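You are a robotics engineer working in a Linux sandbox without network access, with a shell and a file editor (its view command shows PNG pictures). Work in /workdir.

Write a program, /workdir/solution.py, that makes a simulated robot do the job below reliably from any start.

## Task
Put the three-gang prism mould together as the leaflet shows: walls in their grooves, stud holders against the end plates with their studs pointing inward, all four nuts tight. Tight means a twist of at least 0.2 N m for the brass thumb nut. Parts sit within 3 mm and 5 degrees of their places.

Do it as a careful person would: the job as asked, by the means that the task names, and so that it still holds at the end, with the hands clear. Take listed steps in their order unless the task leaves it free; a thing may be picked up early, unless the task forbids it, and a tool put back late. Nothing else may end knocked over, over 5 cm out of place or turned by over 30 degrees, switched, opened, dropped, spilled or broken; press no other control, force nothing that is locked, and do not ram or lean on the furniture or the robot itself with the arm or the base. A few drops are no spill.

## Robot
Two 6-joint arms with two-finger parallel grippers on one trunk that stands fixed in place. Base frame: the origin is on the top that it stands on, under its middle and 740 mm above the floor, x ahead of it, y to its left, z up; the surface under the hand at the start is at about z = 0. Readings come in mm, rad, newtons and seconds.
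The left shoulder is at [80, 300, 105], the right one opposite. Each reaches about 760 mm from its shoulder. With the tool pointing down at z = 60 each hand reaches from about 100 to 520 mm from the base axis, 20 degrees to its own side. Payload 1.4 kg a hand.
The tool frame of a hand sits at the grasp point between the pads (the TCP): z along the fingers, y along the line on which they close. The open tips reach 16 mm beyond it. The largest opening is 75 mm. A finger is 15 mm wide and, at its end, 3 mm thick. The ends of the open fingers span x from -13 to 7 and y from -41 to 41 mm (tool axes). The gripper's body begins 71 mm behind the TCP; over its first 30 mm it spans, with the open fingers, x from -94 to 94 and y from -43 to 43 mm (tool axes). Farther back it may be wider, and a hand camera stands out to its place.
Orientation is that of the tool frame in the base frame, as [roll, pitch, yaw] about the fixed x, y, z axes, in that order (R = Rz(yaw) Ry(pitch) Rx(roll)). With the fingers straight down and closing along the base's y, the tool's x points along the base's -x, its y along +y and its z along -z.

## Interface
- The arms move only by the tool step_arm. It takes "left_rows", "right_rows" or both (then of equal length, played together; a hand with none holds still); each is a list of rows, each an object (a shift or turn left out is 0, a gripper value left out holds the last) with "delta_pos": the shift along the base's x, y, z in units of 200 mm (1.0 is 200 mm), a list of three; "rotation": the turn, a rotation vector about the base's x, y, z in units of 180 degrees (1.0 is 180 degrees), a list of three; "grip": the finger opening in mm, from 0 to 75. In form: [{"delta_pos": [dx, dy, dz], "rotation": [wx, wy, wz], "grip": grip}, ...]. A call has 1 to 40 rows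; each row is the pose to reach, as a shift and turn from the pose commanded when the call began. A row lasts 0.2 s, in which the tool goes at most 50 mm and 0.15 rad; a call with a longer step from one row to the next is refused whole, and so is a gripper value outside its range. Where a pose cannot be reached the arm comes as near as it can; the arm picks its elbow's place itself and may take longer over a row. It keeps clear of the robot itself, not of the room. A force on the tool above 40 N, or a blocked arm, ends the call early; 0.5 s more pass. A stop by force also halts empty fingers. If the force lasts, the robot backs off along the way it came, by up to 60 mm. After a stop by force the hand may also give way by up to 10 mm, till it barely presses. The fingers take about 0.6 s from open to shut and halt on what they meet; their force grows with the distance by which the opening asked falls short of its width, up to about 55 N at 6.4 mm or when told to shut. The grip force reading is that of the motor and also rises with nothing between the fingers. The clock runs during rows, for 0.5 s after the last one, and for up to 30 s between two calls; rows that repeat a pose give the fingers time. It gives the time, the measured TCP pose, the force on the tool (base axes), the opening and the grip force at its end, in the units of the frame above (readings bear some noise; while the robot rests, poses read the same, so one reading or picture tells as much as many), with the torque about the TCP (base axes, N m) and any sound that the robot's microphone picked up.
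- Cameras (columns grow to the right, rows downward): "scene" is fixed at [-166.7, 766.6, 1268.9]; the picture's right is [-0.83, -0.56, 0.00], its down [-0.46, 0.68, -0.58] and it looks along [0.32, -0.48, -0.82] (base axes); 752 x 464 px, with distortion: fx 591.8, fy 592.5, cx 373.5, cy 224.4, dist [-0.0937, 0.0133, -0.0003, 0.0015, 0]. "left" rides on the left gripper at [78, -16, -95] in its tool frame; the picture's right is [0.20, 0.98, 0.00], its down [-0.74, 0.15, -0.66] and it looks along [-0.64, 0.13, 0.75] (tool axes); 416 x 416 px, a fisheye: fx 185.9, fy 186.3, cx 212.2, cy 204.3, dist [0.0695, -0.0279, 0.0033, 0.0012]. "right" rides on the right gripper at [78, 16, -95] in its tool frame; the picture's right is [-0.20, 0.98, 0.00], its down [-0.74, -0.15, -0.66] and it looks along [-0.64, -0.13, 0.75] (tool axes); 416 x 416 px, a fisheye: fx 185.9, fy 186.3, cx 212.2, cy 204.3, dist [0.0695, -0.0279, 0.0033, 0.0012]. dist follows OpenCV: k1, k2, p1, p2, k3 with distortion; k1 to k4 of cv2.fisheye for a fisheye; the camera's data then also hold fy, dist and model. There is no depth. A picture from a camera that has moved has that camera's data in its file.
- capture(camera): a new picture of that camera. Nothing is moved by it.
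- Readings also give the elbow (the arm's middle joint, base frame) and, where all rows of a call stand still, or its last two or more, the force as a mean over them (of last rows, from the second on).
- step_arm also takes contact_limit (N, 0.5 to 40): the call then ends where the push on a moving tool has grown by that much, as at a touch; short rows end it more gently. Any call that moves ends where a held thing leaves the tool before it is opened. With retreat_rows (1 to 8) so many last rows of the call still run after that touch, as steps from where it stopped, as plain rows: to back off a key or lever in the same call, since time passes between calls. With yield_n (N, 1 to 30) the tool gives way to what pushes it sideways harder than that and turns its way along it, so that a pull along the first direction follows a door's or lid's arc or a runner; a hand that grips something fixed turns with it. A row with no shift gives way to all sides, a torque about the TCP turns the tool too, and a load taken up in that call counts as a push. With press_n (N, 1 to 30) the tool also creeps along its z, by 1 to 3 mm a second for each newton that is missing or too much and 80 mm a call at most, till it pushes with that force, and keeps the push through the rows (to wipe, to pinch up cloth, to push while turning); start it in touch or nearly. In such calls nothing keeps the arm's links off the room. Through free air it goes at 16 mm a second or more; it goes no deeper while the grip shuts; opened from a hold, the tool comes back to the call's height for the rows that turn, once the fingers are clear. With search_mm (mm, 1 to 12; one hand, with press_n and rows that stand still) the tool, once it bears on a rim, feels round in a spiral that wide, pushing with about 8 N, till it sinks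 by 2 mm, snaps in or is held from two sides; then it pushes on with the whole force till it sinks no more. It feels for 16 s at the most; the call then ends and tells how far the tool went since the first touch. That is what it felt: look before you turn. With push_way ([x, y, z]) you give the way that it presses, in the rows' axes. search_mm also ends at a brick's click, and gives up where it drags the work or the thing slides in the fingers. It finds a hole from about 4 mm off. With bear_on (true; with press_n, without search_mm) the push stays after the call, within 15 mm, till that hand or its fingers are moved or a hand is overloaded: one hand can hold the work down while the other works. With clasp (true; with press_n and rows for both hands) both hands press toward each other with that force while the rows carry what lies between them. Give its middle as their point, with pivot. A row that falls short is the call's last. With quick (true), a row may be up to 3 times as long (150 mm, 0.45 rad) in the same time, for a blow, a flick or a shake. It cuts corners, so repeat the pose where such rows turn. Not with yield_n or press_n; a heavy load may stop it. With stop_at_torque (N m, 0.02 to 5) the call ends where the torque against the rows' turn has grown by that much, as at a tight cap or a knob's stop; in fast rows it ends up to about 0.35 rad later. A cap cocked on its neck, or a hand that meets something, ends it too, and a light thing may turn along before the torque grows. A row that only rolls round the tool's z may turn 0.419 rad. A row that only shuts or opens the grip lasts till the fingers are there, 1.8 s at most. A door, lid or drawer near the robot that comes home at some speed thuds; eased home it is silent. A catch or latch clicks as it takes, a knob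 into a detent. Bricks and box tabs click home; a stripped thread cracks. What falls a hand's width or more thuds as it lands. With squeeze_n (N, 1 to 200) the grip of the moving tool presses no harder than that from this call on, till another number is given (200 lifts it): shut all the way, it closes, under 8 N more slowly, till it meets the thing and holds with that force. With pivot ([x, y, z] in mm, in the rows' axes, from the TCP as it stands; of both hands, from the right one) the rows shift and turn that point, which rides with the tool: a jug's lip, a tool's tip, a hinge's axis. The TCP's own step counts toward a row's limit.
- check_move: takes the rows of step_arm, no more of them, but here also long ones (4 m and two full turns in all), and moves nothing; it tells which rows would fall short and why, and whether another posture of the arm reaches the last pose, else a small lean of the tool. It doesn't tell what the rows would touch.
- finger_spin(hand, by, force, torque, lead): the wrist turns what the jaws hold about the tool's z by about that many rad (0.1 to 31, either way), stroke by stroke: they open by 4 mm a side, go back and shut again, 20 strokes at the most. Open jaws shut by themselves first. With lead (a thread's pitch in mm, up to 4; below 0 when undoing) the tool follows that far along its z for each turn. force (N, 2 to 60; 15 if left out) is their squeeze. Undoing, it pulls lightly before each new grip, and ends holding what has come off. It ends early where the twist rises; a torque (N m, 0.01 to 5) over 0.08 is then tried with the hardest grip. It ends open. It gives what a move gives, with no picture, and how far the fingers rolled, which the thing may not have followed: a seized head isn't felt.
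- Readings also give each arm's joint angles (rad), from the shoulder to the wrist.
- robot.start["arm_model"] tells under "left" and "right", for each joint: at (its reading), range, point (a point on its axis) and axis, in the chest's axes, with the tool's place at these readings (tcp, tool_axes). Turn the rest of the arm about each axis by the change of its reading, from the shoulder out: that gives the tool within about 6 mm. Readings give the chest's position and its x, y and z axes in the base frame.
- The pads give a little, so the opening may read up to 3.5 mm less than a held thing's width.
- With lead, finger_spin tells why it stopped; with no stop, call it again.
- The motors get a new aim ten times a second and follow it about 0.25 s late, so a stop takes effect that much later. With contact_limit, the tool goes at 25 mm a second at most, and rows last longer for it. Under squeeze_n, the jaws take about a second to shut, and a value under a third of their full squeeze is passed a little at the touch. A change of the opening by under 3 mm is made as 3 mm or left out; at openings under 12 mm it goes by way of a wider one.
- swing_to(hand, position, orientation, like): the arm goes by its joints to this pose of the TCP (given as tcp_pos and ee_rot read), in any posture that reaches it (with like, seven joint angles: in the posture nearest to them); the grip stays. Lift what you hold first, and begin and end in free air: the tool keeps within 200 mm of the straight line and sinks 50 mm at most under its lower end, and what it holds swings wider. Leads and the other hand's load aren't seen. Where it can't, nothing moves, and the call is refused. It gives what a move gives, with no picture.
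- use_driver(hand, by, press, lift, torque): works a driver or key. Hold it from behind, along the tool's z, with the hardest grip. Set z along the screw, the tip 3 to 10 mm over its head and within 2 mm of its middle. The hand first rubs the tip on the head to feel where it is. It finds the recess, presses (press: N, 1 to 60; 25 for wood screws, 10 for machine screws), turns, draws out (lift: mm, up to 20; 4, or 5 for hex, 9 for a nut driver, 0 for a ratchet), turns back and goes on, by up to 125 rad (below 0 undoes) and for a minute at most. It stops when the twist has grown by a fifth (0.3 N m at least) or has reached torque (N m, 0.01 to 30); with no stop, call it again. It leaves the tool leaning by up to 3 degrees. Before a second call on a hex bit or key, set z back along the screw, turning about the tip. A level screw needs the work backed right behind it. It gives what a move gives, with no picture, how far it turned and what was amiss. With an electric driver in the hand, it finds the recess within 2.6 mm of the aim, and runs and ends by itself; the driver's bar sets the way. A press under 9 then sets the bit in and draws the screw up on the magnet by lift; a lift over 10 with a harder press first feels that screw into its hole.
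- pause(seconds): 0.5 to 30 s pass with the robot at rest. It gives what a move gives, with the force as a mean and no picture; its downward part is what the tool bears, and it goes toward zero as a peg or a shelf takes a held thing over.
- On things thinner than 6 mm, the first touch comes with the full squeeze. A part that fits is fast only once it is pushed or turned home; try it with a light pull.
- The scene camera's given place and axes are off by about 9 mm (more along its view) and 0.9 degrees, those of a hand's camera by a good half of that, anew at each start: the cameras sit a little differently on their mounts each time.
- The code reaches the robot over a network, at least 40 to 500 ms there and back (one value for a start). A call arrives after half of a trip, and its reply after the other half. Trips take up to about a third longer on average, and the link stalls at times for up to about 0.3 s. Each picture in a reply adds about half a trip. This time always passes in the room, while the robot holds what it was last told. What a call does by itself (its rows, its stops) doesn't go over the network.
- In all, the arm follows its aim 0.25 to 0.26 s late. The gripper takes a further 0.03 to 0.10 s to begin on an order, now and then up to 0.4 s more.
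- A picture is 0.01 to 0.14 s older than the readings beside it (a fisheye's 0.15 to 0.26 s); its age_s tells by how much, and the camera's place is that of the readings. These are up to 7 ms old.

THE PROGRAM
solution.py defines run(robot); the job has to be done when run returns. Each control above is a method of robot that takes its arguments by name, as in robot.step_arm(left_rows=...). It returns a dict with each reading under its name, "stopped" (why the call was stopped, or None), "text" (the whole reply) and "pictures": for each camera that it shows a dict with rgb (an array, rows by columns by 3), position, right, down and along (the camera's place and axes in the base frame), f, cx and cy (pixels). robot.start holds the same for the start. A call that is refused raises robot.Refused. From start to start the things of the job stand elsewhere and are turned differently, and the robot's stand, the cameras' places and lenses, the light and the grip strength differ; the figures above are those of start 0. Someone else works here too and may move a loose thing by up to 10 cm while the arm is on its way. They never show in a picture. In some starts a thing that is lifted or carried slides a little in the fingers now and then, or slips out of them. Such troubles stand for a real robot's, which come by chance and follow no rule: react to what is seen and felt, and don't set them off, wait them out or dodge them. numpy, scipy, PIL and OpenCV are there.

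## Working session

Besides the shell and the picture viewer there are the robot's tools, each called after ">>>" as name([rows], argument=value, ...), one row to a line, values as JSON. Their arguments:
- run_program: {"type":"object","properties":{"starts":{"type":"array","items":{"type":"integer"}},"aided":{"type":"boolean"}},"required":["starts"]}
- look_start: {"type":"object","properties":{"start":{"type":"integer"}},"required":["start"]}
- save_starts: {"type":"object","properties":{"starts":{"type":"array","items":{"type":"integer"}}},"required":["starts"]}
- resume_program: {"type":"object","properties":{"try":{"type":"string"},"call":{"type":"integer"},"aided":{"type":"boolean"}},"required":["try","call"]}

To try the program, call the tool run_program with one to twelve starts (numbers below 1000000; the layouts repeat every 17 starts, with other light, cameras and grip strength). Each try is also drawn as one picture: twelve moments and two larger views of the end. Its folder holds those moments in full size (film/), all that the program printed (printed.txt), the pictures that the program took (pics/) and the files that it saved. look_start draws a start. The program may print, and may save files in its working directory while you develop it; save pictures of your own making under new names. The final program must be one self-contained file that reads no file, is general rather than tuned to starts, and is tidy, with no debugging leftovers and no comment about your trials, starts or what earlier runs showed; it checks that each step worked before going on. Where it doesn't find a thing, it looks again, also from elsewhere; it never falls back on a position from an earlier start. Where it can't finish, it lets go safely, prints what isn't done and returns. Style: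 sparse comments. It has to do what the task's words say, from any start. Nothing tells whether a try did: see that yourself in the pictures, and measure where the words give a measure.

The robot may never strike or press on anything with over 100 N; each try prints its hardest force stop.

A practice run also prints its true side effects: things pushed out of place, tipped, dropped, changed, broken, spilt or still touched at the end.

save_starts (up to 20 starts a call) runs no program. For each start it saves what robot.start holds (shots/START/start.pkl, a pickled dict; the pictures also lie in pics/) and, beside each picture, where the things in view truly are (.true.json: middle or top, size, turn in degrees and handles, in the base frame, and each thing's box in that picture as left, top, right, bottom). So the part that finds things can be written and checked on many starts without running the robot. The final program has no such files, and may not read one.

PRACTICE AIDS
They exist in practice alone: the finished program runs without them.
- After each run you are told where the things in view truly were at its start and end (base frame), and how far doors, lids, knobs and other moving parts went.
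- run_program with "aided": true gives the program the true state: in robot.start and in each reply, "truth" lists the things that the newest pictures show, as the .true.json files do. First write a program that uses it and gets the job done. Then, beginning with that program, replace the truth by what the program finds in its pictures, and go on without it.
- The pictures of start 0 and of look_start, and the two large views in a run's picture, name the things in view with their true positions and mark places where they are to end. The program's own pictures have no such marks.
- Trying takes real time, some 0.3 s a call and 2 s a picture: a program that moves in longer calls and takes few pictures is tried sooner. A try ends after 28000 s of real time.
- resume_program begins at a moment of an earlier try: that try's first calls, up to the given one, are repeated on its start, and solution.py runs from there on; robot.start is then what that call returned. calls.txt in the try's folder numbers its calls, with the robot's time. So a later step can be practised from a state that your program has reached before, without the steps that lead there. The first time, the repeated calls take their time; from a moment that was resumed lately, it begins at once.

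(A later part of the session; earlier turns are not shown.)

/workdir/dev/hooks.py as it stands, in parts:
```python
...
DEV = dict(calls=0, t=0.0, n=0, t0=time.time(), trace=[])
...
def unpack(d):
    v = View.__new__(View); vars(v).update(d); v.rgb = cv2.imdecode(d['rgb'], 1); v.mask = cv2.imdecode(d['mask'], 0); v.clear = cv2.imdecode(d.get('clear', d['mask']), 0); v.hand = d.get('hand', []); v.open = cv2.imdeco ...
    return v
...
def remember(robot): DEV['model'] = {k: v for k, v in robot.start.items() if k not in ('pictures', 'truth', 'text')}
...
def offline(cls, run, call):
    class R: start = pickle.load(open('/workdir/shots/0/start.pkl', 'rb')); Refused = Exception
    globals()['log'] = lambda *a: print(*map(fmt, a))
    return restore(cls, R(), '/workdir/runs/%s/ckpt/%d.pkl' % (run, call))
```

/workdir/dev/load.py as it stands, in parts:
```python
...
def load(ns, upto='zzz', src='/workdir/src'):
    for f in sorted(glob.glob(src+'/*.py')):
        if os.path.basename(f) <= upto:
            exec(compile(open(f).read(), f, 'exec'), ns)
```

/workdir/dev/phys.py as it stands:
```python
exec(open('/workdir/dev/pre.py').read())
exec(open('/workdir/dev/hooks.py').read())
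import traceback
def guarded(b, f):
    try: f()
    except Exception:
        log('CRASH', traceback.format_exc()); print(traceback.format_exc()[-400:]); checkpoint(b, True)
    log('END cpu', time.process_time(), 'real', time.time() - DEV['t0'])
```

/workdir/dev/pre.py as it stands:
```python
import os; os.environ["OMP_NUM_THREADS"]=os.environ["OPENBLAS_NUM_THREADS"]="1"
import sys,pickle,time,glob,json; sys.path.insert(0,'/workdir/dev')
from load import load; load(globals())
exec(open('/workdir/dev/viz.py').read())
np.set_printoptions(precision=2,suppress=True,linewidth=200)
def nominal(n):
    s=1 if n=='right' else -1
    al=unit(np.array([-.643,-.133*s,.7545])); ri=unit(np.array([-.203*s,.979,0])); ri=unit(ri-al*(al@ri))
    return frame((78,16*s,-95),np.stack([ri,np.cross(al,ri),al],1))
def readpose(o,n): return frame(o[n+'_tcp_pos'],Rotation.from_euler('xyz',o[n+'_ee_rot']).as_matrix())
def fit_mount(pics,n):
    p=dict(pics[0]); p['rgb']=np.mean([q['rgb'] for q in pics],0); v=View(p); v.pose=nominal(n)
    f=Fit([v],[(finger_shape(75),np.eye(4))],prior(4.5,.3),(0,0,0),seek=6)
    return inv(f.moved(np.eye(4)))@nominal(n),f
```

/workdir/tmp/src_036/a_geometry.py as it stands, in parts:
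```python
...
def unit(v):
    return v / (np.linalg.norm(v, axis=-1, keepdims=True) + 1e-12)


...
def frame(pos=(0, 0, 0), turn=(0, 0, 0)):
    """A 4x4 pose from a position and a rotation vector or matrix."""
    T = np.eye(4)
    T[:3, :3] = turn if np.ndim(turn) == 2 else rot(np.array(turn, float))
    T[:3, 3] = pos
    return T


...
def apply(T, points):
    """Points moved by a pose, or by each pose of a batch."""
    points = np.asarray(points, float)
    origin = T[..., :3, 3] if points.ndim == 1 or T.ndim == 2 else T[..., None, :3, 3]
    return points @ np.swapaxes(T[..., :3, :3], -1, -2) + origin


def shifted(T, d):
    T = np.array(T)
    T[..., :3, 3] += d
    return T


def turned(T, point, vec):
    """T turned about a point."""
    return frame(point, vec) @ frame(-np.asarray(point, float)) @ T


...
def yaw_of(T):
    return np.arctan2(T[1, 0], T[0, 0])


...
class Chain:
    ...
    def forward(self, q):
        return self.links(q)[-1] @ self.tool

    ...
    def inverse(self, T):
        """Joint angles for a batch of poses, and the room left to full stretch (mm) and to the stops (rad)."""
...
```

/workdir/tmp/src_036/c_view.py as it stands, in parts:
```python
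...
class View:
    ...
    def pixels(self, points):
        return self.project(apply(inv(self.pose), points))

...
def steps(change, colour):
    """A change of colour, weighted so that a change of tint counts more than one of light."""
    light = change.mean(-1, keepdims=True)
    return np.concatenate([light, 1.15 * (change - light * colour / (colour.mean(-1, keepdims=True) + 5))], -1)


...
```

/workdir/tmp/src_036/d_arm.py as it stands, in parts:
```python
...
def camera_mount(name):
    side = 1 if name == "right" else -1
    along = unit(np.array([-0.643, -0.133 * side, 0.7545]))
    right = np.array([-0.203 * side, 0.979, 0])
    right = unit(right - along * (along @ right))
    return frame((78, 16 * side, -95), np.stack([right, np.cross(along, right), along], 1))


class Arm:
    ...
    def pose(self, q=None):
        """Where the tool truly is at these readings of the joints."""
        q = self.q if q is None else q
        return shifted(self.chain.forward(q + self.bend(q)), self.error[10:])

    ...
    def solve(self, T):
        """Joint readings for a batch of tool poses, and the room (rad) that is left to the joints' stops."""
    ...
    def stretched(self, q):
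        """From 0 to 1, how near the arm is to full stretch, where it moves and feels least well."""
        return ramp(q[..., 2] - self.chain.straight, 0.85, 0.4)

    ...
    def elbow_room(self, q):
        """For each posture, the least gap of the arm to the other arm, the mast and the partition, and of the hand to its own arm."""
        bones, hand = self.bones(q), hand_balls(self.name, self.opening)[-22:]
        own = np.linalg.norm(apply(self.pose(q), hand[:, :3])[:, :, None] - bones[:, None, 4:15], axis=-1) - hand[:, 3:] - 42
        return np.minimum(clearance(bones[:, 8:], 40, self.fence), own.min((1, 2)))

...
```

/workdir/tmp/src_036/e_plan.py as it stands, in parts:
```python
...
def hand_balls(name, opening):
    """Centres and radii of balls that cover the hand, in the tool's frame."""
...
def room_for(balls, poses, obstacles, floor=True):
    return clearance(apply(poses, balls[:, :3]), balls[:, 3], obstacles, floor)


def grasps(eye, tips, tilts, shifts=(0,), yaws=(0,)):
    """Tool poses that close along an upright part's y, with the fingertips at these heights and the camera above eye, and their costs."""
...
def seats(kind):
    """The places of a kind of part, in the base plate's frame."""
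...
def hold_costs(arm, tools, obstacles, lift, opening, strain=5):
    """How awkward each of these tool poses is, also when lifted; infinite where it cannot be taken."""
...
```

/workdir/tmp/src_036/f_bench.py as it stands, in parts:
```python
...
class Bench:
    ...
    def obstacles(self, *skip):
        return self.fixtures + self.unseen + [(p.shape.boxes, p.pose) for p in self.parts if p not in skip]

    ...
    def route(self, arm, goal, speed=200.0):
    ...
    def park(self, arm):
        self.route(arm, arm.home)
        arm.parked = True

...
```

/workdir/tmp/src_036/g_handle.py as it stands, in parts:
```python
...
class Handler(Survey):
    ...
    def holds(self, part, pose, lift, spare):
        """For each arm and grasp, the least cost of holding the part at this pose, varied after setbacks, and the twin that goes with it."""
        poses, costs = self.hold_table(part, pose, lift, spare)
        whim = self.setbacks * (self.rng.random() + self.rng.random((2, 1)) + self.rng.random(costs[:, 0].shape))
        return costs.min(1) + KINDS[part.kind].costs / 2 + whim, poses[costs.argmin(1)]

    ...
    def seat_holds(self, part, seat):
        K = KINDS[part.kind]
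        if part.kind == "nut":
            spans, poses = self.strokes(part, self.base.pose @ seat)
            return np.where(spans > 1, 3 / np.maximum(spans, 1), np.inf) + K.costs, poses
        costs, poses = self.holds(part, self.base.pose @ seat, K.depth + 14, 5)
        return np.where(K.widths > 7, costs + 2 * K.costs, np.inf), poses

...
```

View /workdir/runs/036_start50/film.png

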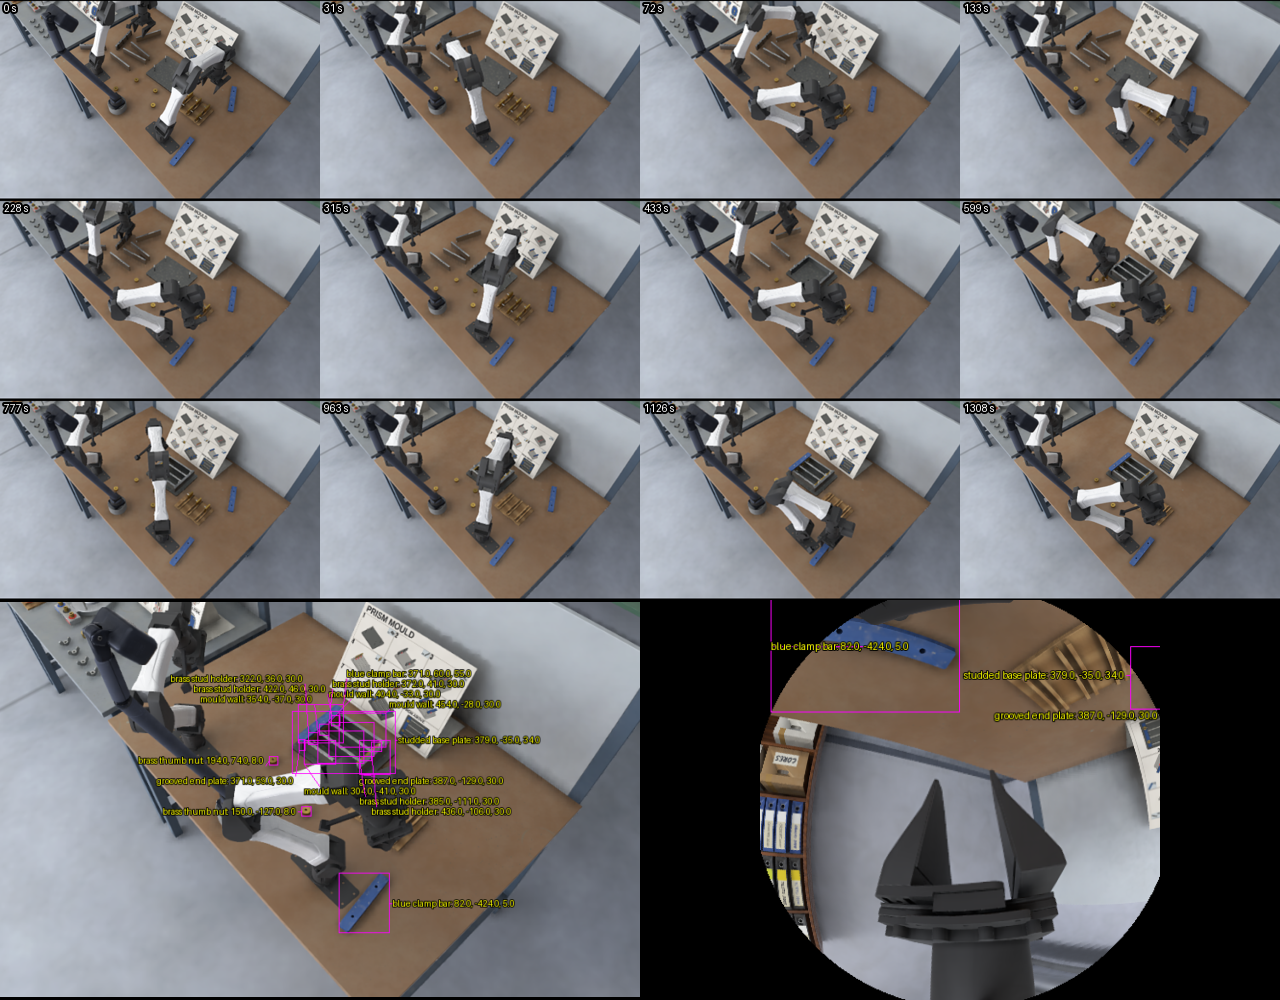

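```bash
cd /workdir; grep -n "" runs/036_start54/log.txt | sed -n '/\[48[0-9] /,$p' | grep -E "PLAN|TROUBLE|found|weighed|LOST|AUDIT|PINCH|rack|explore" | cut -c1-200 | head -120; ls runs/036_start54/dbg | grep jpg | awk -F_ '$1>=484 && $1<=500' | tr '\n' ' '
```

```text
608:[484 821s] TROUBLE stopped in row 12 (right hand): the held thing left the tool; the commanded pose is now the measured one
610:[484 821s] LOST holder [ 384.01 -105.45   94.64]
614:[487 826s] AUDIT [84. -0.] 0.00 20 [ 0.2  -0.   -0.05] 0.84 92.00
615:[487 826s] AUDIT [ 84. -50.] 0.00 20 [ 0.3   0.33 -0.03] 0.77 80.04
617:[489 830s] explore 9.79 16.00
618:[489 830s] found holder [ 374. -132.   13.]
619:[489 830s] weighed holder [0.76] 57.68 [ 374. -132.   13.] 100 [-0.01 -0.75  0.66]
620:[489 830s] PLAN holder 8.92 right [ 396.55 -331.1     8.  ] [ 0.  0. -1.] [ 260. -420.    0.] False [ inf  inf  inf  inf 8.92]
622:[492 838s] review rack False 0.74 [0.45] 369.50 [ 0.62 -1.29  1.48]
643:[509 861s] PLAN holder 5.39 right [ 265.9  -422.36    0.  ] [-0.1   0.   -0.99] [348.83 -13.47  10.  ] True [5.39  inf  inf  inf]
675:[543 926s] PINCH 21.70 [-1.1 -1.7 -0.6]
680:[548 933s] explore 53.80 459.00
683:[550 936s] explore 42.63 455.19
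686:[552 939s] explore 40.15 402.29
689:[554 944s] explore 30.19 366.12
692:[556 948s] explore 30.59 333.02
695:[558 951s] explore 27.32 253.33
699:[561 958s] explore 21.91 213.69
702:[563 961s] explore 18.85 190.33
705:[565 966s] explore 16.36 163.49
708:[567 969s] explore 17.17 144.39
711:[569 974s] explore 18.00 126.34
715:[572 982s] explore 14.00 95.97
718:[574 986s] explore 13.72 75.50
721:[576 991s] explore 7.83 61.33
724:[578 996s] explore 5.34 52.77
728:[581 1005s] explore 5.56 46.59
731:[585 1015s] explore 6.83 38.17
734:[589 1028s] explore 4.72 30.76
738:[592 1038s] explore 3.71 25.00
741:[594 1041s] explore 6.11 26.33
742:[594 1041s] found nut [ 228. -106.    0.]
743:[594 1041s] weighed nut [0.84] 103.72 [ 228. -106.   -5.] -158 [0. 0. 1.]
744:[594 1041s] found nut [261. -14.   0.]
745:[594 1041s] weighed nut [0.89] 112.92 [261. -14.  -3.] -142 [0. 0. 1.]
746:[594 1041s] found nut [158. -58.   0.]
747:[594 1041s] weighed nut [0.9] 106.22 [158. -58.  -3.] -90 [ 0. -0.  1.]
748:[594 1041s] found nut [ 253. -211.    0.]
749:[594 1041s] weighed nut [0.88] 96.49 [ 253. -211.   -4.] -18 [-0.  0.  1.]
750:[594 1041s] found bar [ 462. -501.    0.]
751:[594 1041s] weighed bar [0.87] 218.60 [ 462. -501.   -3.] -1 [-0.01 -0.    1.  ]
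752:[594 1041s] found bar [ 202. -573.    0.]
753:[594 1041s] weighed bar [0.9] 202.83 [ 202. -573.   -0.] -82 [-0. -0.  1.]
754:[594 1041s] found holder [ 397. -272.    8.]
755:[594 1041s] weighed holder [0.75, 0.55] 156.10 [ 397. -272.    8.] 1 [-0.   -0.01  1.  ]
756:[594 1041s] found holder [ 436. -343.    4.]
757:[594 1041s] weighed holder [0.7] 141.45 [ 436. -343.    5.] 71 [ 0.02  1.   -0.09]
758:[594 1041s] found holder [ 376. -131.   13.]
759:[594 1041s] weighed holder [0.77] 104.63 [ 375. -131.   13.] 100 [ 0.01 -0.73  0.68]
760:[594 1041s] PLAN holder 2.70 right [ 397.25 -271.8     8.  ] [ 0.21  0.   -0.98] [ 465.39 -141.12   10.  ] True [2.7 inf inf]
762:[597 1064s] review rack False 0.68 [0.41] 432.08 [1.93 0.79 1.28]
798:[630 1120s] PINCH 21.80 [-1.9  0.1 -0.3]
801:[633 1124s] PLAN holder 12.55 right [ 462.16 -327.18    4.  ] [ 0.   -0.67 -0.74] [ 200. -450.    0.] False [  inf   inf 12.55]
820:[655 1158s] PLAN holder 1.72 right [ 204.93 -449.43    0.  ] [ 0.1   0.   -0.99] [ 415.77 -147.26   10.  ] True [1.72  inf]
853:[686 1213s] PINCH 21.80 [0.6 1.7 1.8]
858:[691 1219s] explore 42.93 459.00
861:[693 1222s] explore 35.62 412.60
864:[695 1227s] explore 40.26 420.52
867:[697 1231s] explore 34.70 385.02
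870:[699 1235s] explore 30.92 346.66
873:[701 1242s] explore 24.55 312.49
877:[704 1251s] explore 30.05 284.39
880:[706 1254s] explore 22.29 243.93
883:[710 1267s] explore 20.21 218.94
886:[714 1278s] explore 15.28 137.03
889:[716 1282s] explore 15.65 118.06
893:[719 1290s] explore 9.85 102.06
896:[721 1294s] explore 9.14 88.33
899:[723 1298s] explore 9.45 79.62
902:[725 1302s] explore 11.43 69.13
906:[728 1310s] explore 7.40 56.66
909:[730 1317s] explore 5.70 48.20
913:[733 1327s] explore 4.54 41.10
916:[735 1332s] explore 4.51 34.65
920:[738 1344s] explore 4.48 29.45
921:[738 1344s] found nut [157. -56.   0.]
922:[738 1344s] weighed nut [0.88] 122.53 [157. -56.  -2.] 4 [ 0. -0.  1.]
923:[738 1344s] found nut [ 228. -103.    0.]
924:[738 1344s] weighed nut [0.88] 107.11 [ 228. -103.   -4.] -145 [-0.  0.  1.]
925:[738 1344s] found nut [260. -15.   0.]
926:[738 1344s] weighed nut [0.9] 120.53 [260. -15.  -3.] -148 [-0.  0.  1.]
927:[738 1344s] found nut [ 255. -210.    0.]
928:[738 1344s] weighed nut [0.86] 111.55 [ 255. -210.   -4.] -118 [ 0. -0.  1.]
929:[738 1344s] found bar [ 463. -502.    0.]
930:[738 1344s] weighed bar [0.87] 208.66 [ 462. -502.   -3.] 179 [0.01 0.   1.  ]
931:[738 1344s] found bar [ 200. -573.    0.]
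932:[738 1344s] weighed bar [0.87] 235.35 [ 200. -573.    0.] -82 [-0. -0.  1.]
933:[738 1344s] weighed holder [0.58] 128.36 [ 373. -134.   17.] 99 [-0.11 -0.8   0.59]
934:[738 1344s] found holder [ 373. -134.   15.]
937:[742 1369s] explore 38.15 459.00
940:[744 1372s] explore 40.30 339.27
943:[746 1375s] explore 36.36 293.37
947:[749 1386s] explore 30.75 259.77
950:[751 1389s] explore 28.65 218.70
954:[754 1396s] explore 26.58 201.56
957:[756 1399s] explore 32.37 191.45
961:[759 1406s] explore 17.37 121.34
964:[761 1411s] explore 18.21 131.61
967:[763 1418s] explore 12.29 97.57
970:[765 1423s] explore 12.41 89.33
974:[768 1431s] explore 9.63 75.16
977:[770 1433s] explore 11.48 60.77
981:[773 1443s] explore 5.98 49.02
985:[776 1451s] explore 4.57 40.54
988:[778 1456s] explore 5.34 37.07
992:[781 1463s] explore 6.55 43.60
996:[784 1472s] explore 3.73 33.92
1000:[787 1481s] explore 4.02 28.09
1004:[790 1490s] explore 6.08 25.80
1005:[790 1490s] found nut [157. -57.   0.]
1006:[790 1490s] weighed nut [0.91] 121.05 [157. -57.  -1.] -105 [ 0. -0.  1.]
1007:[790 1490s] found nut [ 253. -210.    0.]
1008:[790 1490s] weighed nut [0.87] 131.59 [ 253. -210.   -2.] 42 [-0. -0.  1.]
1009:[790 1490s] found nut [ 227. -105.    0.]
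1010:[790 1490s] weighed nut [0.87] 140.60 [ 227. -105.   -2.] -120 [0. 0. 1.]
1011:[790 1490s] found nut [261. -15.   0.]
1012:[790 1490s] weighed nut [0.87] 108.76 [261. -15.  -3.] 151 [-0.  0.  1.]
1013:[790 1490s] found bar [ 461. -502.    0.]
1014:[790 1490s] weighed bar [0.88] 211.52 [ 461. -502.   -4.] 179 [0.01 0.   1.  ]
1015:[790 1490s] found bar [ 196. -574.    0.]
0487_holder+.jpg 0487_holder.jpg 0487_mould.jpg 0489_survey.jpg 0492_sight_holder.jpg 0494_sight_holder.jpg 0496_sight_holder.jpg 0499_held_holder.jpg 
```

View /workdir/runs/036_start54/film.png

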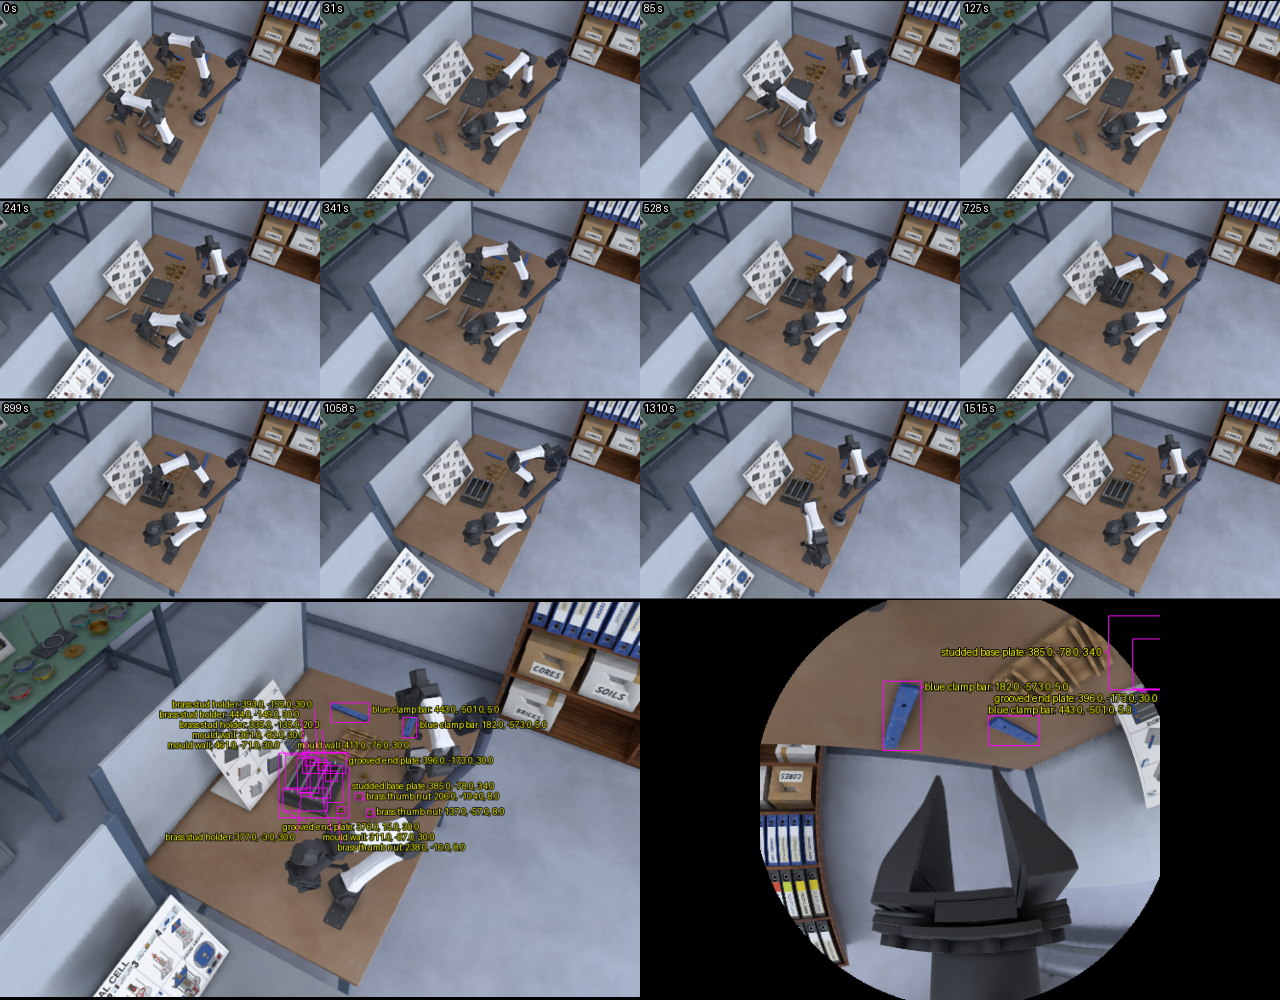

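View /workdir/runs/036_start52/film.png

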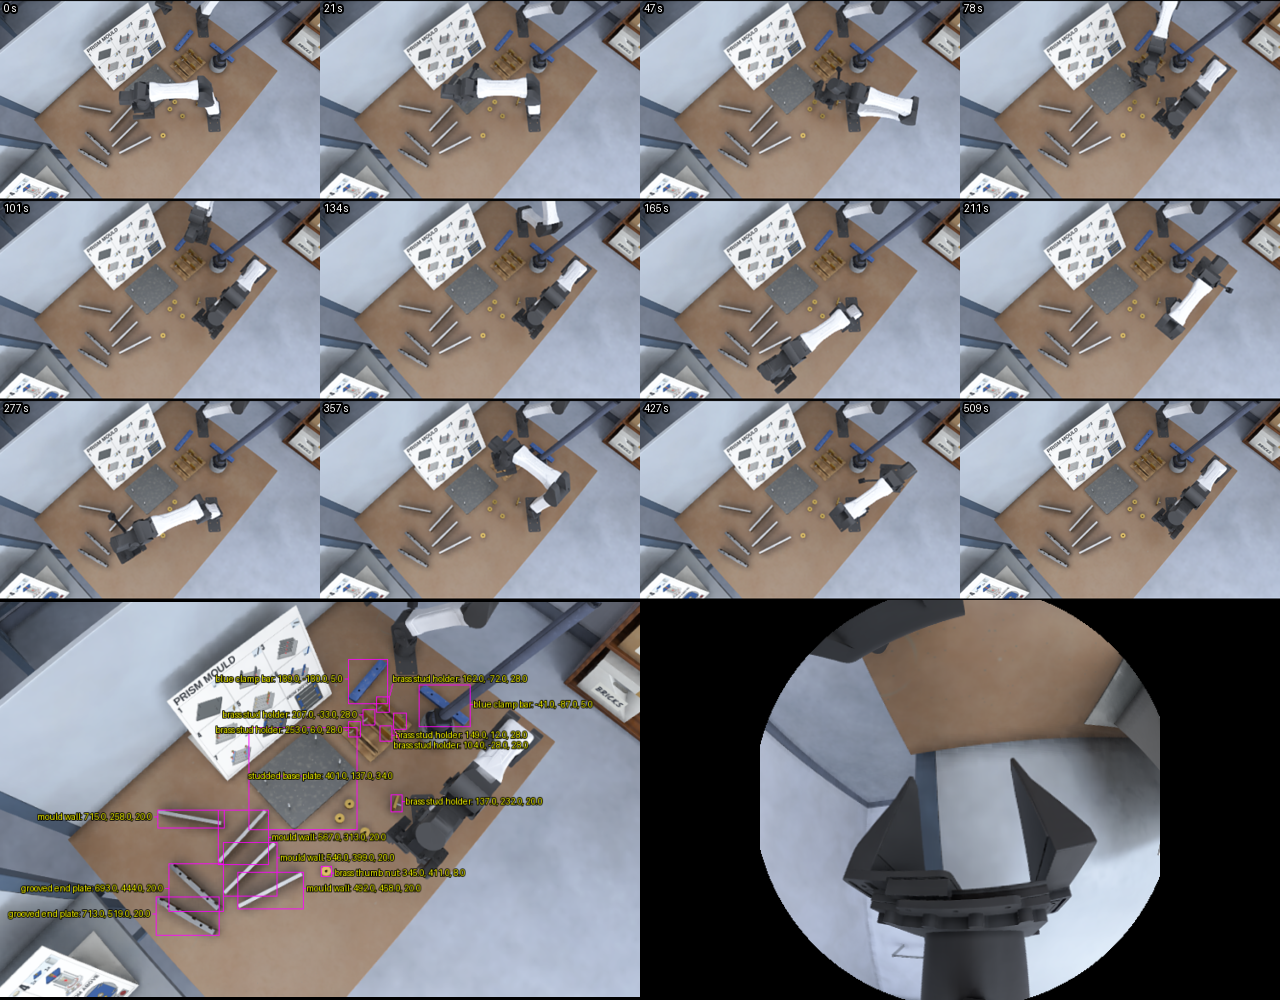

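```bash
cd /workdir; cat dev/raw.py; python3 - <<'EOF'
exec(open('/workdir/dev/phys.py').read())
ims=[]
for n in ('0487_mould','0489_survey'):
    v=unpack(pickle.load(open('runs/036_start54/dbg/%s.pkl'%n,'rb'))['view'])
    uv=v.pixels(np.array([374,-132,25.])).astype(int)
    im=np.pad(v.rgb,((80,80),(80,80),(0,0)))[uv[1]:uv[1]+160, uv[0]:uv[0]+160]
    ims.append(cv2.resize(im,None,fx=4,fy=4,interpolation=cv2.INTER_CUBIC))
cv2.imwrite('tmp/a.png',np.hstack(ims)[...,::-1])
EOF
grep -h "LOST" runs/03[2-6]*/log.txt | awk '{print $4}' | sort | uniq -c; for f in runs/03[2-6]*/log.txt; do grep -A12 "held thing left" $f | grep -E "LOST|found" | cut -c1-100 | sed "s|^|$f |"; done | head -80
```

```text
# raw.py run cols scale y0,y1,x0,x1 name...   pictures without marks
exec(open('/workdir/dev/phys.py').read())
run,cols,sc=sys.argv[1],int(sys.argv[2]),float(sys.argv[3]); y0,y1,x0,x1=map(int,sys.argv[4].split(',')); ims=[]
for p in sys.argv[5:]:
    for f in sorted(glob.glob(f'/workdir/runs/{run}/dbg/{p}*.pkl'))[:1 if p.isdigit() else 99]:
        v=unpack(pickle.load(open(f,'rb'))['view']); ims.append(label(up(v.rgb[y0:y1,x0:x1],sc,0.7),os.path.basename(f)[:-4]))
tile(ims,cols,'/workdir/tmp/a.png'); print(len(ims))
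     18 bar
      3 end
     22 holder
      9 nut
      4 wall
runs/032_start39/log.txt [282 572s] LOST wall [462.37 210.64 121.64]
runs/032_start39/log.txt [285 575s] found wall [456. 207.   0.]
runs/032_start40/log.txt [668 1123s] LOST holder [ 227.86 -120.26   25.35]
runs/032_start40/log.txt [671 1126s] found holder [ 234. -113.    0.]
runs/033_start42/log.txt [385 750s] LOST holder [ 306.38 -165.11   34.49]
runs/033_start42/log.txt [388 753s] found holder [ 303. -166.    8.]
runs/033_start43/log.txt [223 534s] LOST wall [227.8  219.03  99.8 ]
runs/033_start43/log.txt [226 538s] found wall [228. 220.   0.]
runs/033_start45/log.txt [312 626s] LOST holder [415.79 -86.15 104.63]
runs/033_start45/log.txt [315 630s] found holder [412. -59.  10.]
runs/033_start45/log.txt [734 1392s] LOST nut [109.87 -14.05  25.52]
runs/033_start45/log.txt [737 1397s] found nut [113.  -9.   0.]
runs/033_start46/log.txt [1517 2600s] LOST bar [ 260.32 -121.23   25.75]
runs/033_start46/log.txt [1520 2604s] found bar [ 256. -116.    0.]
runs/033_start48/log.txt [305 618s] LOST holder [ 428.13 -281.41   76.02]
runs/033_start48/log.txt [308 622s] found holder [ 380. -318.   16.]
runs/033_start48/log.txt [458 876s] LOST holder [ 366.78 -195.84   93.14]
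runs/033_start48/log.txt [461 880s] found holder [ 328. -248.   10.]
runs/033_start48/log.txt [536 1005s] LOST holder [ 369.55 -392.21   41.58]
runs/033_start48/log.txt [539 1009s] found holder [ 382. -387.    7.]
runs/033_start49/log.txt [145 359s] LOST end [315.92 451.6   67.5 ]
runs/033_start49/log.txt [148 363s] found end [296. 458.   0.]
runs/033_start49/log.txt [623 1246s] LOST bar [ 530.22 -529.64   98.55]
runs/033_start49/log.txt [630 1258s] found bar [ 518. -523.    0.]
runs/036_start51/log.txt [631 1309s] LOST bar [ 395.17 -413.05   37.44]
runs/036_start51/log.txt [634 1314s] found bar [ 378. -408.    0.]
runs/036_start54/log.txt [136 270s] LOST end [ 172.1  -135.14   26.25]
runs/036_start54/log.txt [139 274s] found end [ 174. -125.    0.]
runs/036_start54/log.txt [152 296s] LOST end [ 172.44 -121.41   36.42]
runs/036_start54/log.txt [155 300s] found end [ 176. -123.    0.]
runs/036_start54/log.txt [358 630s] LOST wall [270.16  73.01 130.09]
runs/036_start54/log.txt [361 633s] found wall [270.  70.   0.]
runs/036_start54/log.txt [484 821s] LOST holder [ 384.01 -105.45   94.64]
runs/036_start54/log.txt [489 830s] found holder [ 374. -132.   13.]
runs/036_start59/log.txt [183 344s] LOST wall [374.74 331.31 115.19]
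runs/036_start59/log.txt [186 347s] found wall [373. 341.   0.]
runs/036_start59/log.txt [308 548s] LOST holder [233.5   30.66  87.15]
runs/036_start59/log.txt [313 555s] found holder [ 320. -254.   15.]
```

View /workdir/tmp/a.png

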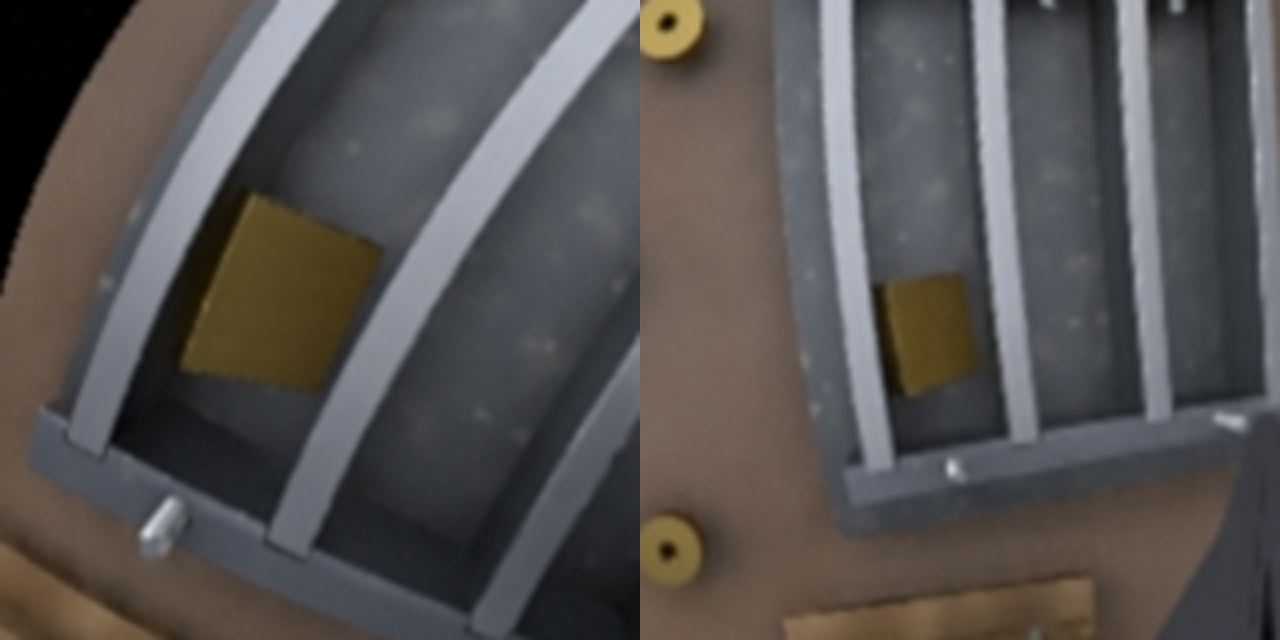

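```bash
cd /workdir; ls runs/036_start52/ckpt; cat > tmp/r1.py <<'EOF'
exec(open('/workdir/dev/phys.py').read())
b = offline(Job, '036_start52', int(sorted(os.listdir('runs/036_start52/ckpt'), key=lambda s:int(s[:-4]))[0][:-4]))
print(b.arms[0].chain.range/DEG, b.arms[0].chain.point)
for p in b.parts:
    if p.kind not in KINDS: continue
    c = b.holds(p, p.pose, 45, 8)[0]
    line = '%s %s yaw %d best %s' % (p.kind, p.pose[:3,3].round(), yaw_of(p.pose)/DEG, c.min(1))
    print(line)
    if c.min() == np.inf and p.kind in ('end','wall','bar'):
        for shift in (0, 18, 40, 60, 78):
            G, cost = grasps(0, (2.5,) if p.kind=='bar' else (12,21,28), range(-78,79,6), (shift,-shift), (0,180))
            for arm in b.arms:
                h = hold_costs(arm, p.pose @ G, b.obstacles(p), 30, KINDS[p.kind].widths[0]+8, 0)
                ok = np.isfinite(h)
                if ok.any(): print('   shift', shift, arm.name, ok.sum(), 'tilts', sorted(set(np.round(np.degrees(np.arccos(-G[ok,2,2])))))  , 'eye', apply(G[ok], camera_mount('left')[:3,3])[:,2].max().round(), 'stretch', arm.stretched(arm.solve(p.pose@G[ok])[0]).min())
for kind in KINDS:
    p=[p for p in b.parts if p.kind==kind][0]
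    for s in seats(kind):
        s = s @ LOOSE_HOLDER if kind=='holder' else s
        print(kind, b.seat_holds(p, s)[0].min(1), end=' ')
    print()
EOF
python3 tmp/r1.py
```

```text
97.pkl
[[-148.  173.]
 [ -88.  118.]
 [   2.  175.]
 [ -88.   88.]
 [   2.  178.]
 [-118.  118.]] [[ 60.  300.   64.1]
 [ 80.  299.8 105. ]
 [195.5 298.9 342.4]
 [445.2 297.  377.9]
 [482.2 296.7 302.7]
 [441.6 296.8 268.7]]
wall [569. 310.   0.] yaw 47 best [4.36  inf]
wall [549. 397.   0.] yaw 43 best [2.19  inf]
nut [303. 266.   0.] yaw 3 best [1.01 6.4 ]
nut [274. 225.   0.] yaw -16 best [1.01 3.74]
holder [247.  -1.   8.] yaw -49 best [0.53 0.56]
nut [236. 309.   0.] yaw 2 best [1.01  inf]
nut [347. 411.   0.] yaw 158 best [1.02  inf]
wall [717. 253.   0.] yaw 167 best [inf inf]
   shift 0 left 4 tilts [54.0] eye 36.0 stretch 0.34522630562478474
   shift 18 left 2 tilts [54.0] eye 36.0 stretch 0.8663790526048567
   shift 78 left 3 tilts [36.0, 42.0] eye 76.0 stretch 0.0
wall [494. 457.   0.] yaw 25 best [0.88  inf]
holder [146. 231.   0.] yaw 67 best [1.07  inf]
bar [ 184. -180.    0.] yaw -129 best [3.31 1.51]
holder [106. -21.   8.] yaw 130 best [ inf 4.14]
end [696. 441.   0.] yaw 138 best [inf inf]
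end [717. 517.   0.] yaw 150 best [inf inf]
bar [-47. -86.   0.] yaw 135 best [inf inf]
   shift 40 left 2 tilts [12.0, 18.0] eye 134.0 stretch 0.0
   shift 40 right 5 tilts [12.0, 18.0, 24.0, 30.0, 36.0] eye 138.0 stretch 0.0
   shift 60 left 3 tilts [0.0, 6.0, 36.0] eye 141.0 stretch 0.0
   shift 60 right 5 tilts [0.0, 6.0, 12.0, 18.0, 24.0] eye 138.0 stretch 0.0
   shift 78 left 6 tilts [0.0, 6.0, 30.0, 36.0, 42.0] eye 141.0 stretch 0.0
   shift 78 right 5 tilts [0.0, 6.0, 12.0, 18.0] eye 134.0 stretch 0.0
holder [153. -78.   8.] yaw -50 best [0.92 0.76]
holder [152.  17.   8.] yaw 130 best [0.48 2.54]
holder [199. -39.   8.] yaw -50 best [0.55 0.65]
end [2.59  inf] end [0.91 2.8 ] 
wall [1.48 9.56] wall [ 0.89 12.14] wall [ 0.75 14.11] wall [ 0.63 18.32] 
holder [3.94  inf] holder [1.45  inf] holder [1.09  inf] holder [1.59 7.01] holder [0.78 6.51] holder [0.88 7.78] 
bar [1.96  inf] bar [0.69 1.92] 
nut [1.04  inf] nut [3.35  inf] nut [0.95 3.  ] nut [1.04 2.04] 
```

```bash
cd /workdir; cat > tmp/r2.py <<'EOF'
exec(open('/workdir/dev/phys.py').read())
b = offline(Job, '036_start52', 97); arm=b.arms[0]
for p in b.parts:
    if p.kind!='end': continue
    print(p.pose[:3,3])
    for tip in (12,24):
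      G, cost = grasps(0, (tip,), range(-84,85,6), (78,-78), (0,180))
      for yaw in (0,10,20,30,40):
        for roll in (0,10,20):
            best=-999
            for sy,sr in product((1,-1),(1,-1)):
                T=np.array([p.pose @ turned(turned(g, g[:3,3], X*sr*roll*DEG), g[:3,3], Z*sy*yaw*DEG) for g in G])
                q,st,room=arm.chain.inverse(shifted(T,-arm.error[10:]))
                fl=room_for(hand_balls('left',40),T,[])
                cl=room_for(hand_balls('left',40),T,b.obstacles(p))
                st=np.where((fl>1)&(room>-0.1),st,-999); i=st.argmax()
                if st[i]>best: best=st[i]; info=(round(np.degrees(np.arccos(-G[i,2,2]))), cl[i].round(1), room[i].round(2), arm.solve(T[i])[1].round(2), apply(T[i],arm.mount[:3,3])[2].round())
            print('  tip',tip,'yaw',yaw,'roll',roll,'stretch room %.0f'%best,info)
EOF
python3 tmp/r2.py
```

```text
[695.8  441.02   0.  ]
  tip 12 yaw 0 roll 0 stretch room -13 (42, -1.2, 0.1, -0.27, 137.0)
  tip 12 yaw 0 roll 10 stretch room 8 (36, -2.7, 0.12, 0.14, 139.0)
  tip 12 yaw 0 roll 20 stretch room 37 (48, 1.3, 0.9, 0.56, 29.0)
  tip 12 yaw 10 roll 0 stretch room -5 (48, 7.2, 0.21, -0.22, 34.0)
  tip 12 yaw 10 roll 10 stretch room 35 (36, -4.5, -0.09, -0.06, 139.0)
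  tip 12 yaw 10 roll 20 stretch room 61 (36, -4.7, -0.05, -0.03, 136.0)
  tip 12 yaw 20 roll 0 stretch room 16 (48, 7.2, 0.71, 0.3, 34.0)
  tip 12 yaw 20 roll 10 stretch room 40 (48, 4.3, 1.0, 0.59, 31.0)
  tip 12 yaw 20 roll 20 stretch room 64 (48, 1.3, 1.19, 0.81, 29.0)
  tip 12 yaw 30 roll 0 stretch room 32 (48, 5.1, 0.92, 0.51, 34.0)
  tip 12 yaw 30 roll 10 stretch room 51 (48, 3.1, 1.1, 0.69, 31.0)
  tip 12 yaw 30 roll 20 stretch room 69 (48, -0.7, 1.23, 0.85, 29.0)
  tip 12 yaw 40 roll 0 stretch room 44 (48, -14.4, 1.03, 0.63, 34.0)
  tip 12 yaw 40 roll 10 stretch room 57 (48, -15.3, 1.15, 0.74, 31.0)
  tip 12 yaw 40 roll 20 stretch room 69 (48, -15.8, 1.23, 0.85, 29.0)
  tip 24 yaw 0 roll 0 stretch room -6 (48, 0.9, 0.1, -0.23, 148.0)
  tip 24 yaw 0 roll 10 stretch room 18 (48, 2.0, 0.11, 0.13, 148.0)
  tip 24 yaw 0 roll 20 stretch room 39 (42, 0.7, 0.14, 0.16, 147.0)
  tip 24 yaw 10 roll 0 stretch room 10 (54, 4.9, 0.59, 0.18, 33.0)
  tip 24 yaw 10 roll 10 stretch room 43 (42, -4.0, -0.09, -0.07, 150.0)
  tip 24 yaw 10 roll 20 stretch room 66 (42, -4.3, -0.05, -0.03, 147.0)
  tip 24 yaw 20 roll 0 stretch room 33 (54, 4.9, 0.89, 0.52, 33.0)
  tip 24 yaw 20 roll 10 stretch room 56 (54, 2.2, 0.99, 0.74, 31.0)
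  tip 24 yaw 20 roll 20 stretch room 63 (48, 8.9, 1.19, 0.79, 41.0)
  tip 24 yaw 30 roll 0 stretch room 51 (54, 4.9, 1.03, 0.7, 33.0)
  tip 24 yaw 30 roll 10 stretch room 69 (54, 2.2, 1.15, 0.84, 31.0)
  tip 24 yaw 30 roll 20 stretch room 68 (48, 5.1, 1.24, 0.84, 41.0)
  tip 24 yaw 40 roll 0 stretch room 65 (54, -10.3, 1.19, 0.81, 33.0)
  tip 24 yaw 40 roll 10 stretch room 77 (54, -9.1, 1.27, 0.9, 31.0)
  tip 24 yaw 40 roll 20 stretch room 68 (48, -12.3, 1.24, 0.84, 41.0)
[717.1  517.17   0.  ]
  tip 12 yaw 0 roll 0 stretch room -20 (42, 5.8, -0.08, -0.3, 137.0)
  tip 12 yaw 0 roll 10 stretch room -4 (36, 8.4, -0.04, -0.22, 139.0)
  tip 12 yaw 0 roll 20 stretch room 23 (36, 5.3, -0.01, 0.01, 136.0)
  tip 12 yaw 10 roll 0 stretch room -21 (48, 7.2, 0.21, -0.3, 34.0)
  tip 12 yaw 10 roll 10 stretch room 5 (48, 4.3, 0.48, 0.07, 31.0)
  tip 12 yaw 10 roll 20 stretch room 30 (48, 1.3, 0.89, 0.48, 29.0)
  tip 12 yaw 20 roll 0 stretch room -3 (48, 7.2, 0.21, -0.22, 34.0)
  tip 12 yaw 20 roll 10 stretch room 17 (48, 4.3, 0.71, 0.31, 31.0)
  tip 12 yaw 20 roll 20 stretch room 36 (48, 1.3, 0.96, 0.55, 29.0)
  tip 12 yaw 30 roll 0 stretch room 9 (48, 7.2, 0.58, 0.18, 34.0)
  tip 12 yaw 30 roll 10 stretch room 24 (48, 4.3, 0.81, 0.4, 31.0)
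  tip 12 yaw 30 roll 20 stretch room 38 (48, 1.3, 0.97, 0.57, 29.0)
  tip 12 yaw 40 roll 0 stretch room 17 (48, 7.2, 0.73, 0.32, 34.0)
  tip 12 yaw 40 roll 10 stretch room 26 (48, 4.3, 0.84, 0.43, 31.0)
  tip 12 yaw 40 roll 20 stretch room 34 (48, 1.3, 0.94, 0.53, 29.0)
  tip 24 yaw 0 roll 0 stretch room -21 (42, 17.8, -0.07, -0.3, 149.0)
  tip 24 yaw 0 roll 10 stretch room 12 (48, 2.2, -0.07, -0.05, 148.0)
  tip 24 yaw 0 roll 20 stretch room 28 (42, 8.3, -0.01, 0.01, 147.0)
  tip 24 yaw 10 roll 0 stretch room -4 (54, 4.9, 0.21, -0.22, 33.0)
  tip 24 yaw 10 roll 10 stretch room 20 (54, 2.2, 0.77, 0.36, 31.0)
  tip 24 yaw 10 roll 20 stretch room 29 (48, 13.3, 0.88, 0.47, 41.0)
  tip 24 yaw 20 roll 0 stretch room 16 (54, 4.9, 0.7, 0.3, 33.0)
  tip 24 yaw 20 roll 10 stretch room 34 (54, 2.2, 0.94, 0.53, 31.0)
  tip 24 yaw 20 roll 20 stretch room 36 (48, 13.3, 0.95, 0.55, 41.0)
  tip 24 yaw 30 roll 0 stretch room 30 (54, 4.9, 0.89, 0.49, 33.0)
  tip 24 yaw 30 roll 10 stretch room 44 (54, 2.2, 1.03, 0.63, 31.0)
  tip 24 yaw 30 roll 20 stretch room 37 (48, 13.3, 0.97, 0.56, 41.0)
  tip 24 yaw 40 roll 0 stretch room 40 (54, 4.9, 0.99, 0.59, 33.0)
  tip 24 yaw 40 roll 10 stretch room 47 (54, 2.2, 1.07, 0.66, 31.0)
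  tip 24 yaw 40 roll 20 stretch room 34 (48, 12.1, 0.93, 0.52, 41.0)
```

```bash
cd /workdir; cat > solution.py <<'EOF'
exec(open('/workdir/dev/phys.py').read())
def run(robot):
    remember(robot); b = Job(robot); rng = np.random.default_rng(int(abs(robot.start['left_tcp_pos'][0]*10)))
    for arm in b.arms: b.route(arm, np.r_[arm.q[0], arm.home[1:]]); b.park(arm)
    out = []; t0 = time.time()
    while time.time() - t0 < 240:
        arm = b.arms[rng.integers(2)]; foot = arm.chain.point[0] * (1, 1, 0)
        centre, r = (foot, rng.uniform(70, 260)) if rng.random() < 0.6 else (np.zeros(3), rng.uniform(60, 260))
        a = rng.uniform(-np.pi, np.pi); tilt = rng.uniform(0, 50) * DEG; h = rng.uniform(-np.pi, np.pi)
        T = frame(centre + (r * np.cos(a), r * np.sin(a), rng.uniform(5, 90) if rng.random() < .7 else rng.uniform(90, 250)), rot(tilt * np.array([np.cos(h), np.sin(h), 0])) @ rot(Z * rng.uniform(-np.pi, np.pi)) @ DOWN)
        q, st, room = arm.chain.inverse(T)
        if room < 0.05 or st < 5: continue
        mine = min(arm.elbow_room(q[None])[0], room_for(hand_balls(arm.name, 40), T[None], b.fixtures, False)[0])
        if not -10 < mine < 60 or mine > 29 and rng.random() < 0.5: continue
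        out1 = frame(T[:3, 3] + 100 * unit((T[:3, 3] - centre) * (1, 1, 0)) + 40 * Z, T[:3, :3])
        path = np.vstack([np.linspace(arm.aim, np.r_[q[0], arm.aim[1:]], 4)[1:], np.linspace(np.r_[q[0], arm.aim[1:]], q, 7)[1:]])
        start = arm.chain.forward(arm.aim); steps = np.array([gap(start, P) for P in arm.chain.forward(path)])
        for step, before in zip(steps[1:, 3:], steps[:, 3:]): step -= 2 * np.pi * unit(step) * (np.linalg.norm(step - before) > np.pi)
        rows = [dict(delta_pos=list(d[:3] / 200), rotation=list(d[3:] / np.pi)) for d in steps]
        try: o = robot.check_move(**{arm.name + '_rows': rows})
        except robot.Refused as e: o = dict(text='REFUSED ' + str(e))
        if len(out) < 3: print({k: v for k, v in o.items() if k != 'pictures'})
        out.append((arm.name, q, mine, o['text']))
    pickle.dump(dict(out=out, model=DEV['model']), open('probe.pkl', 'wb')); print(len(out))
EOF
```

```text
(no output)
```

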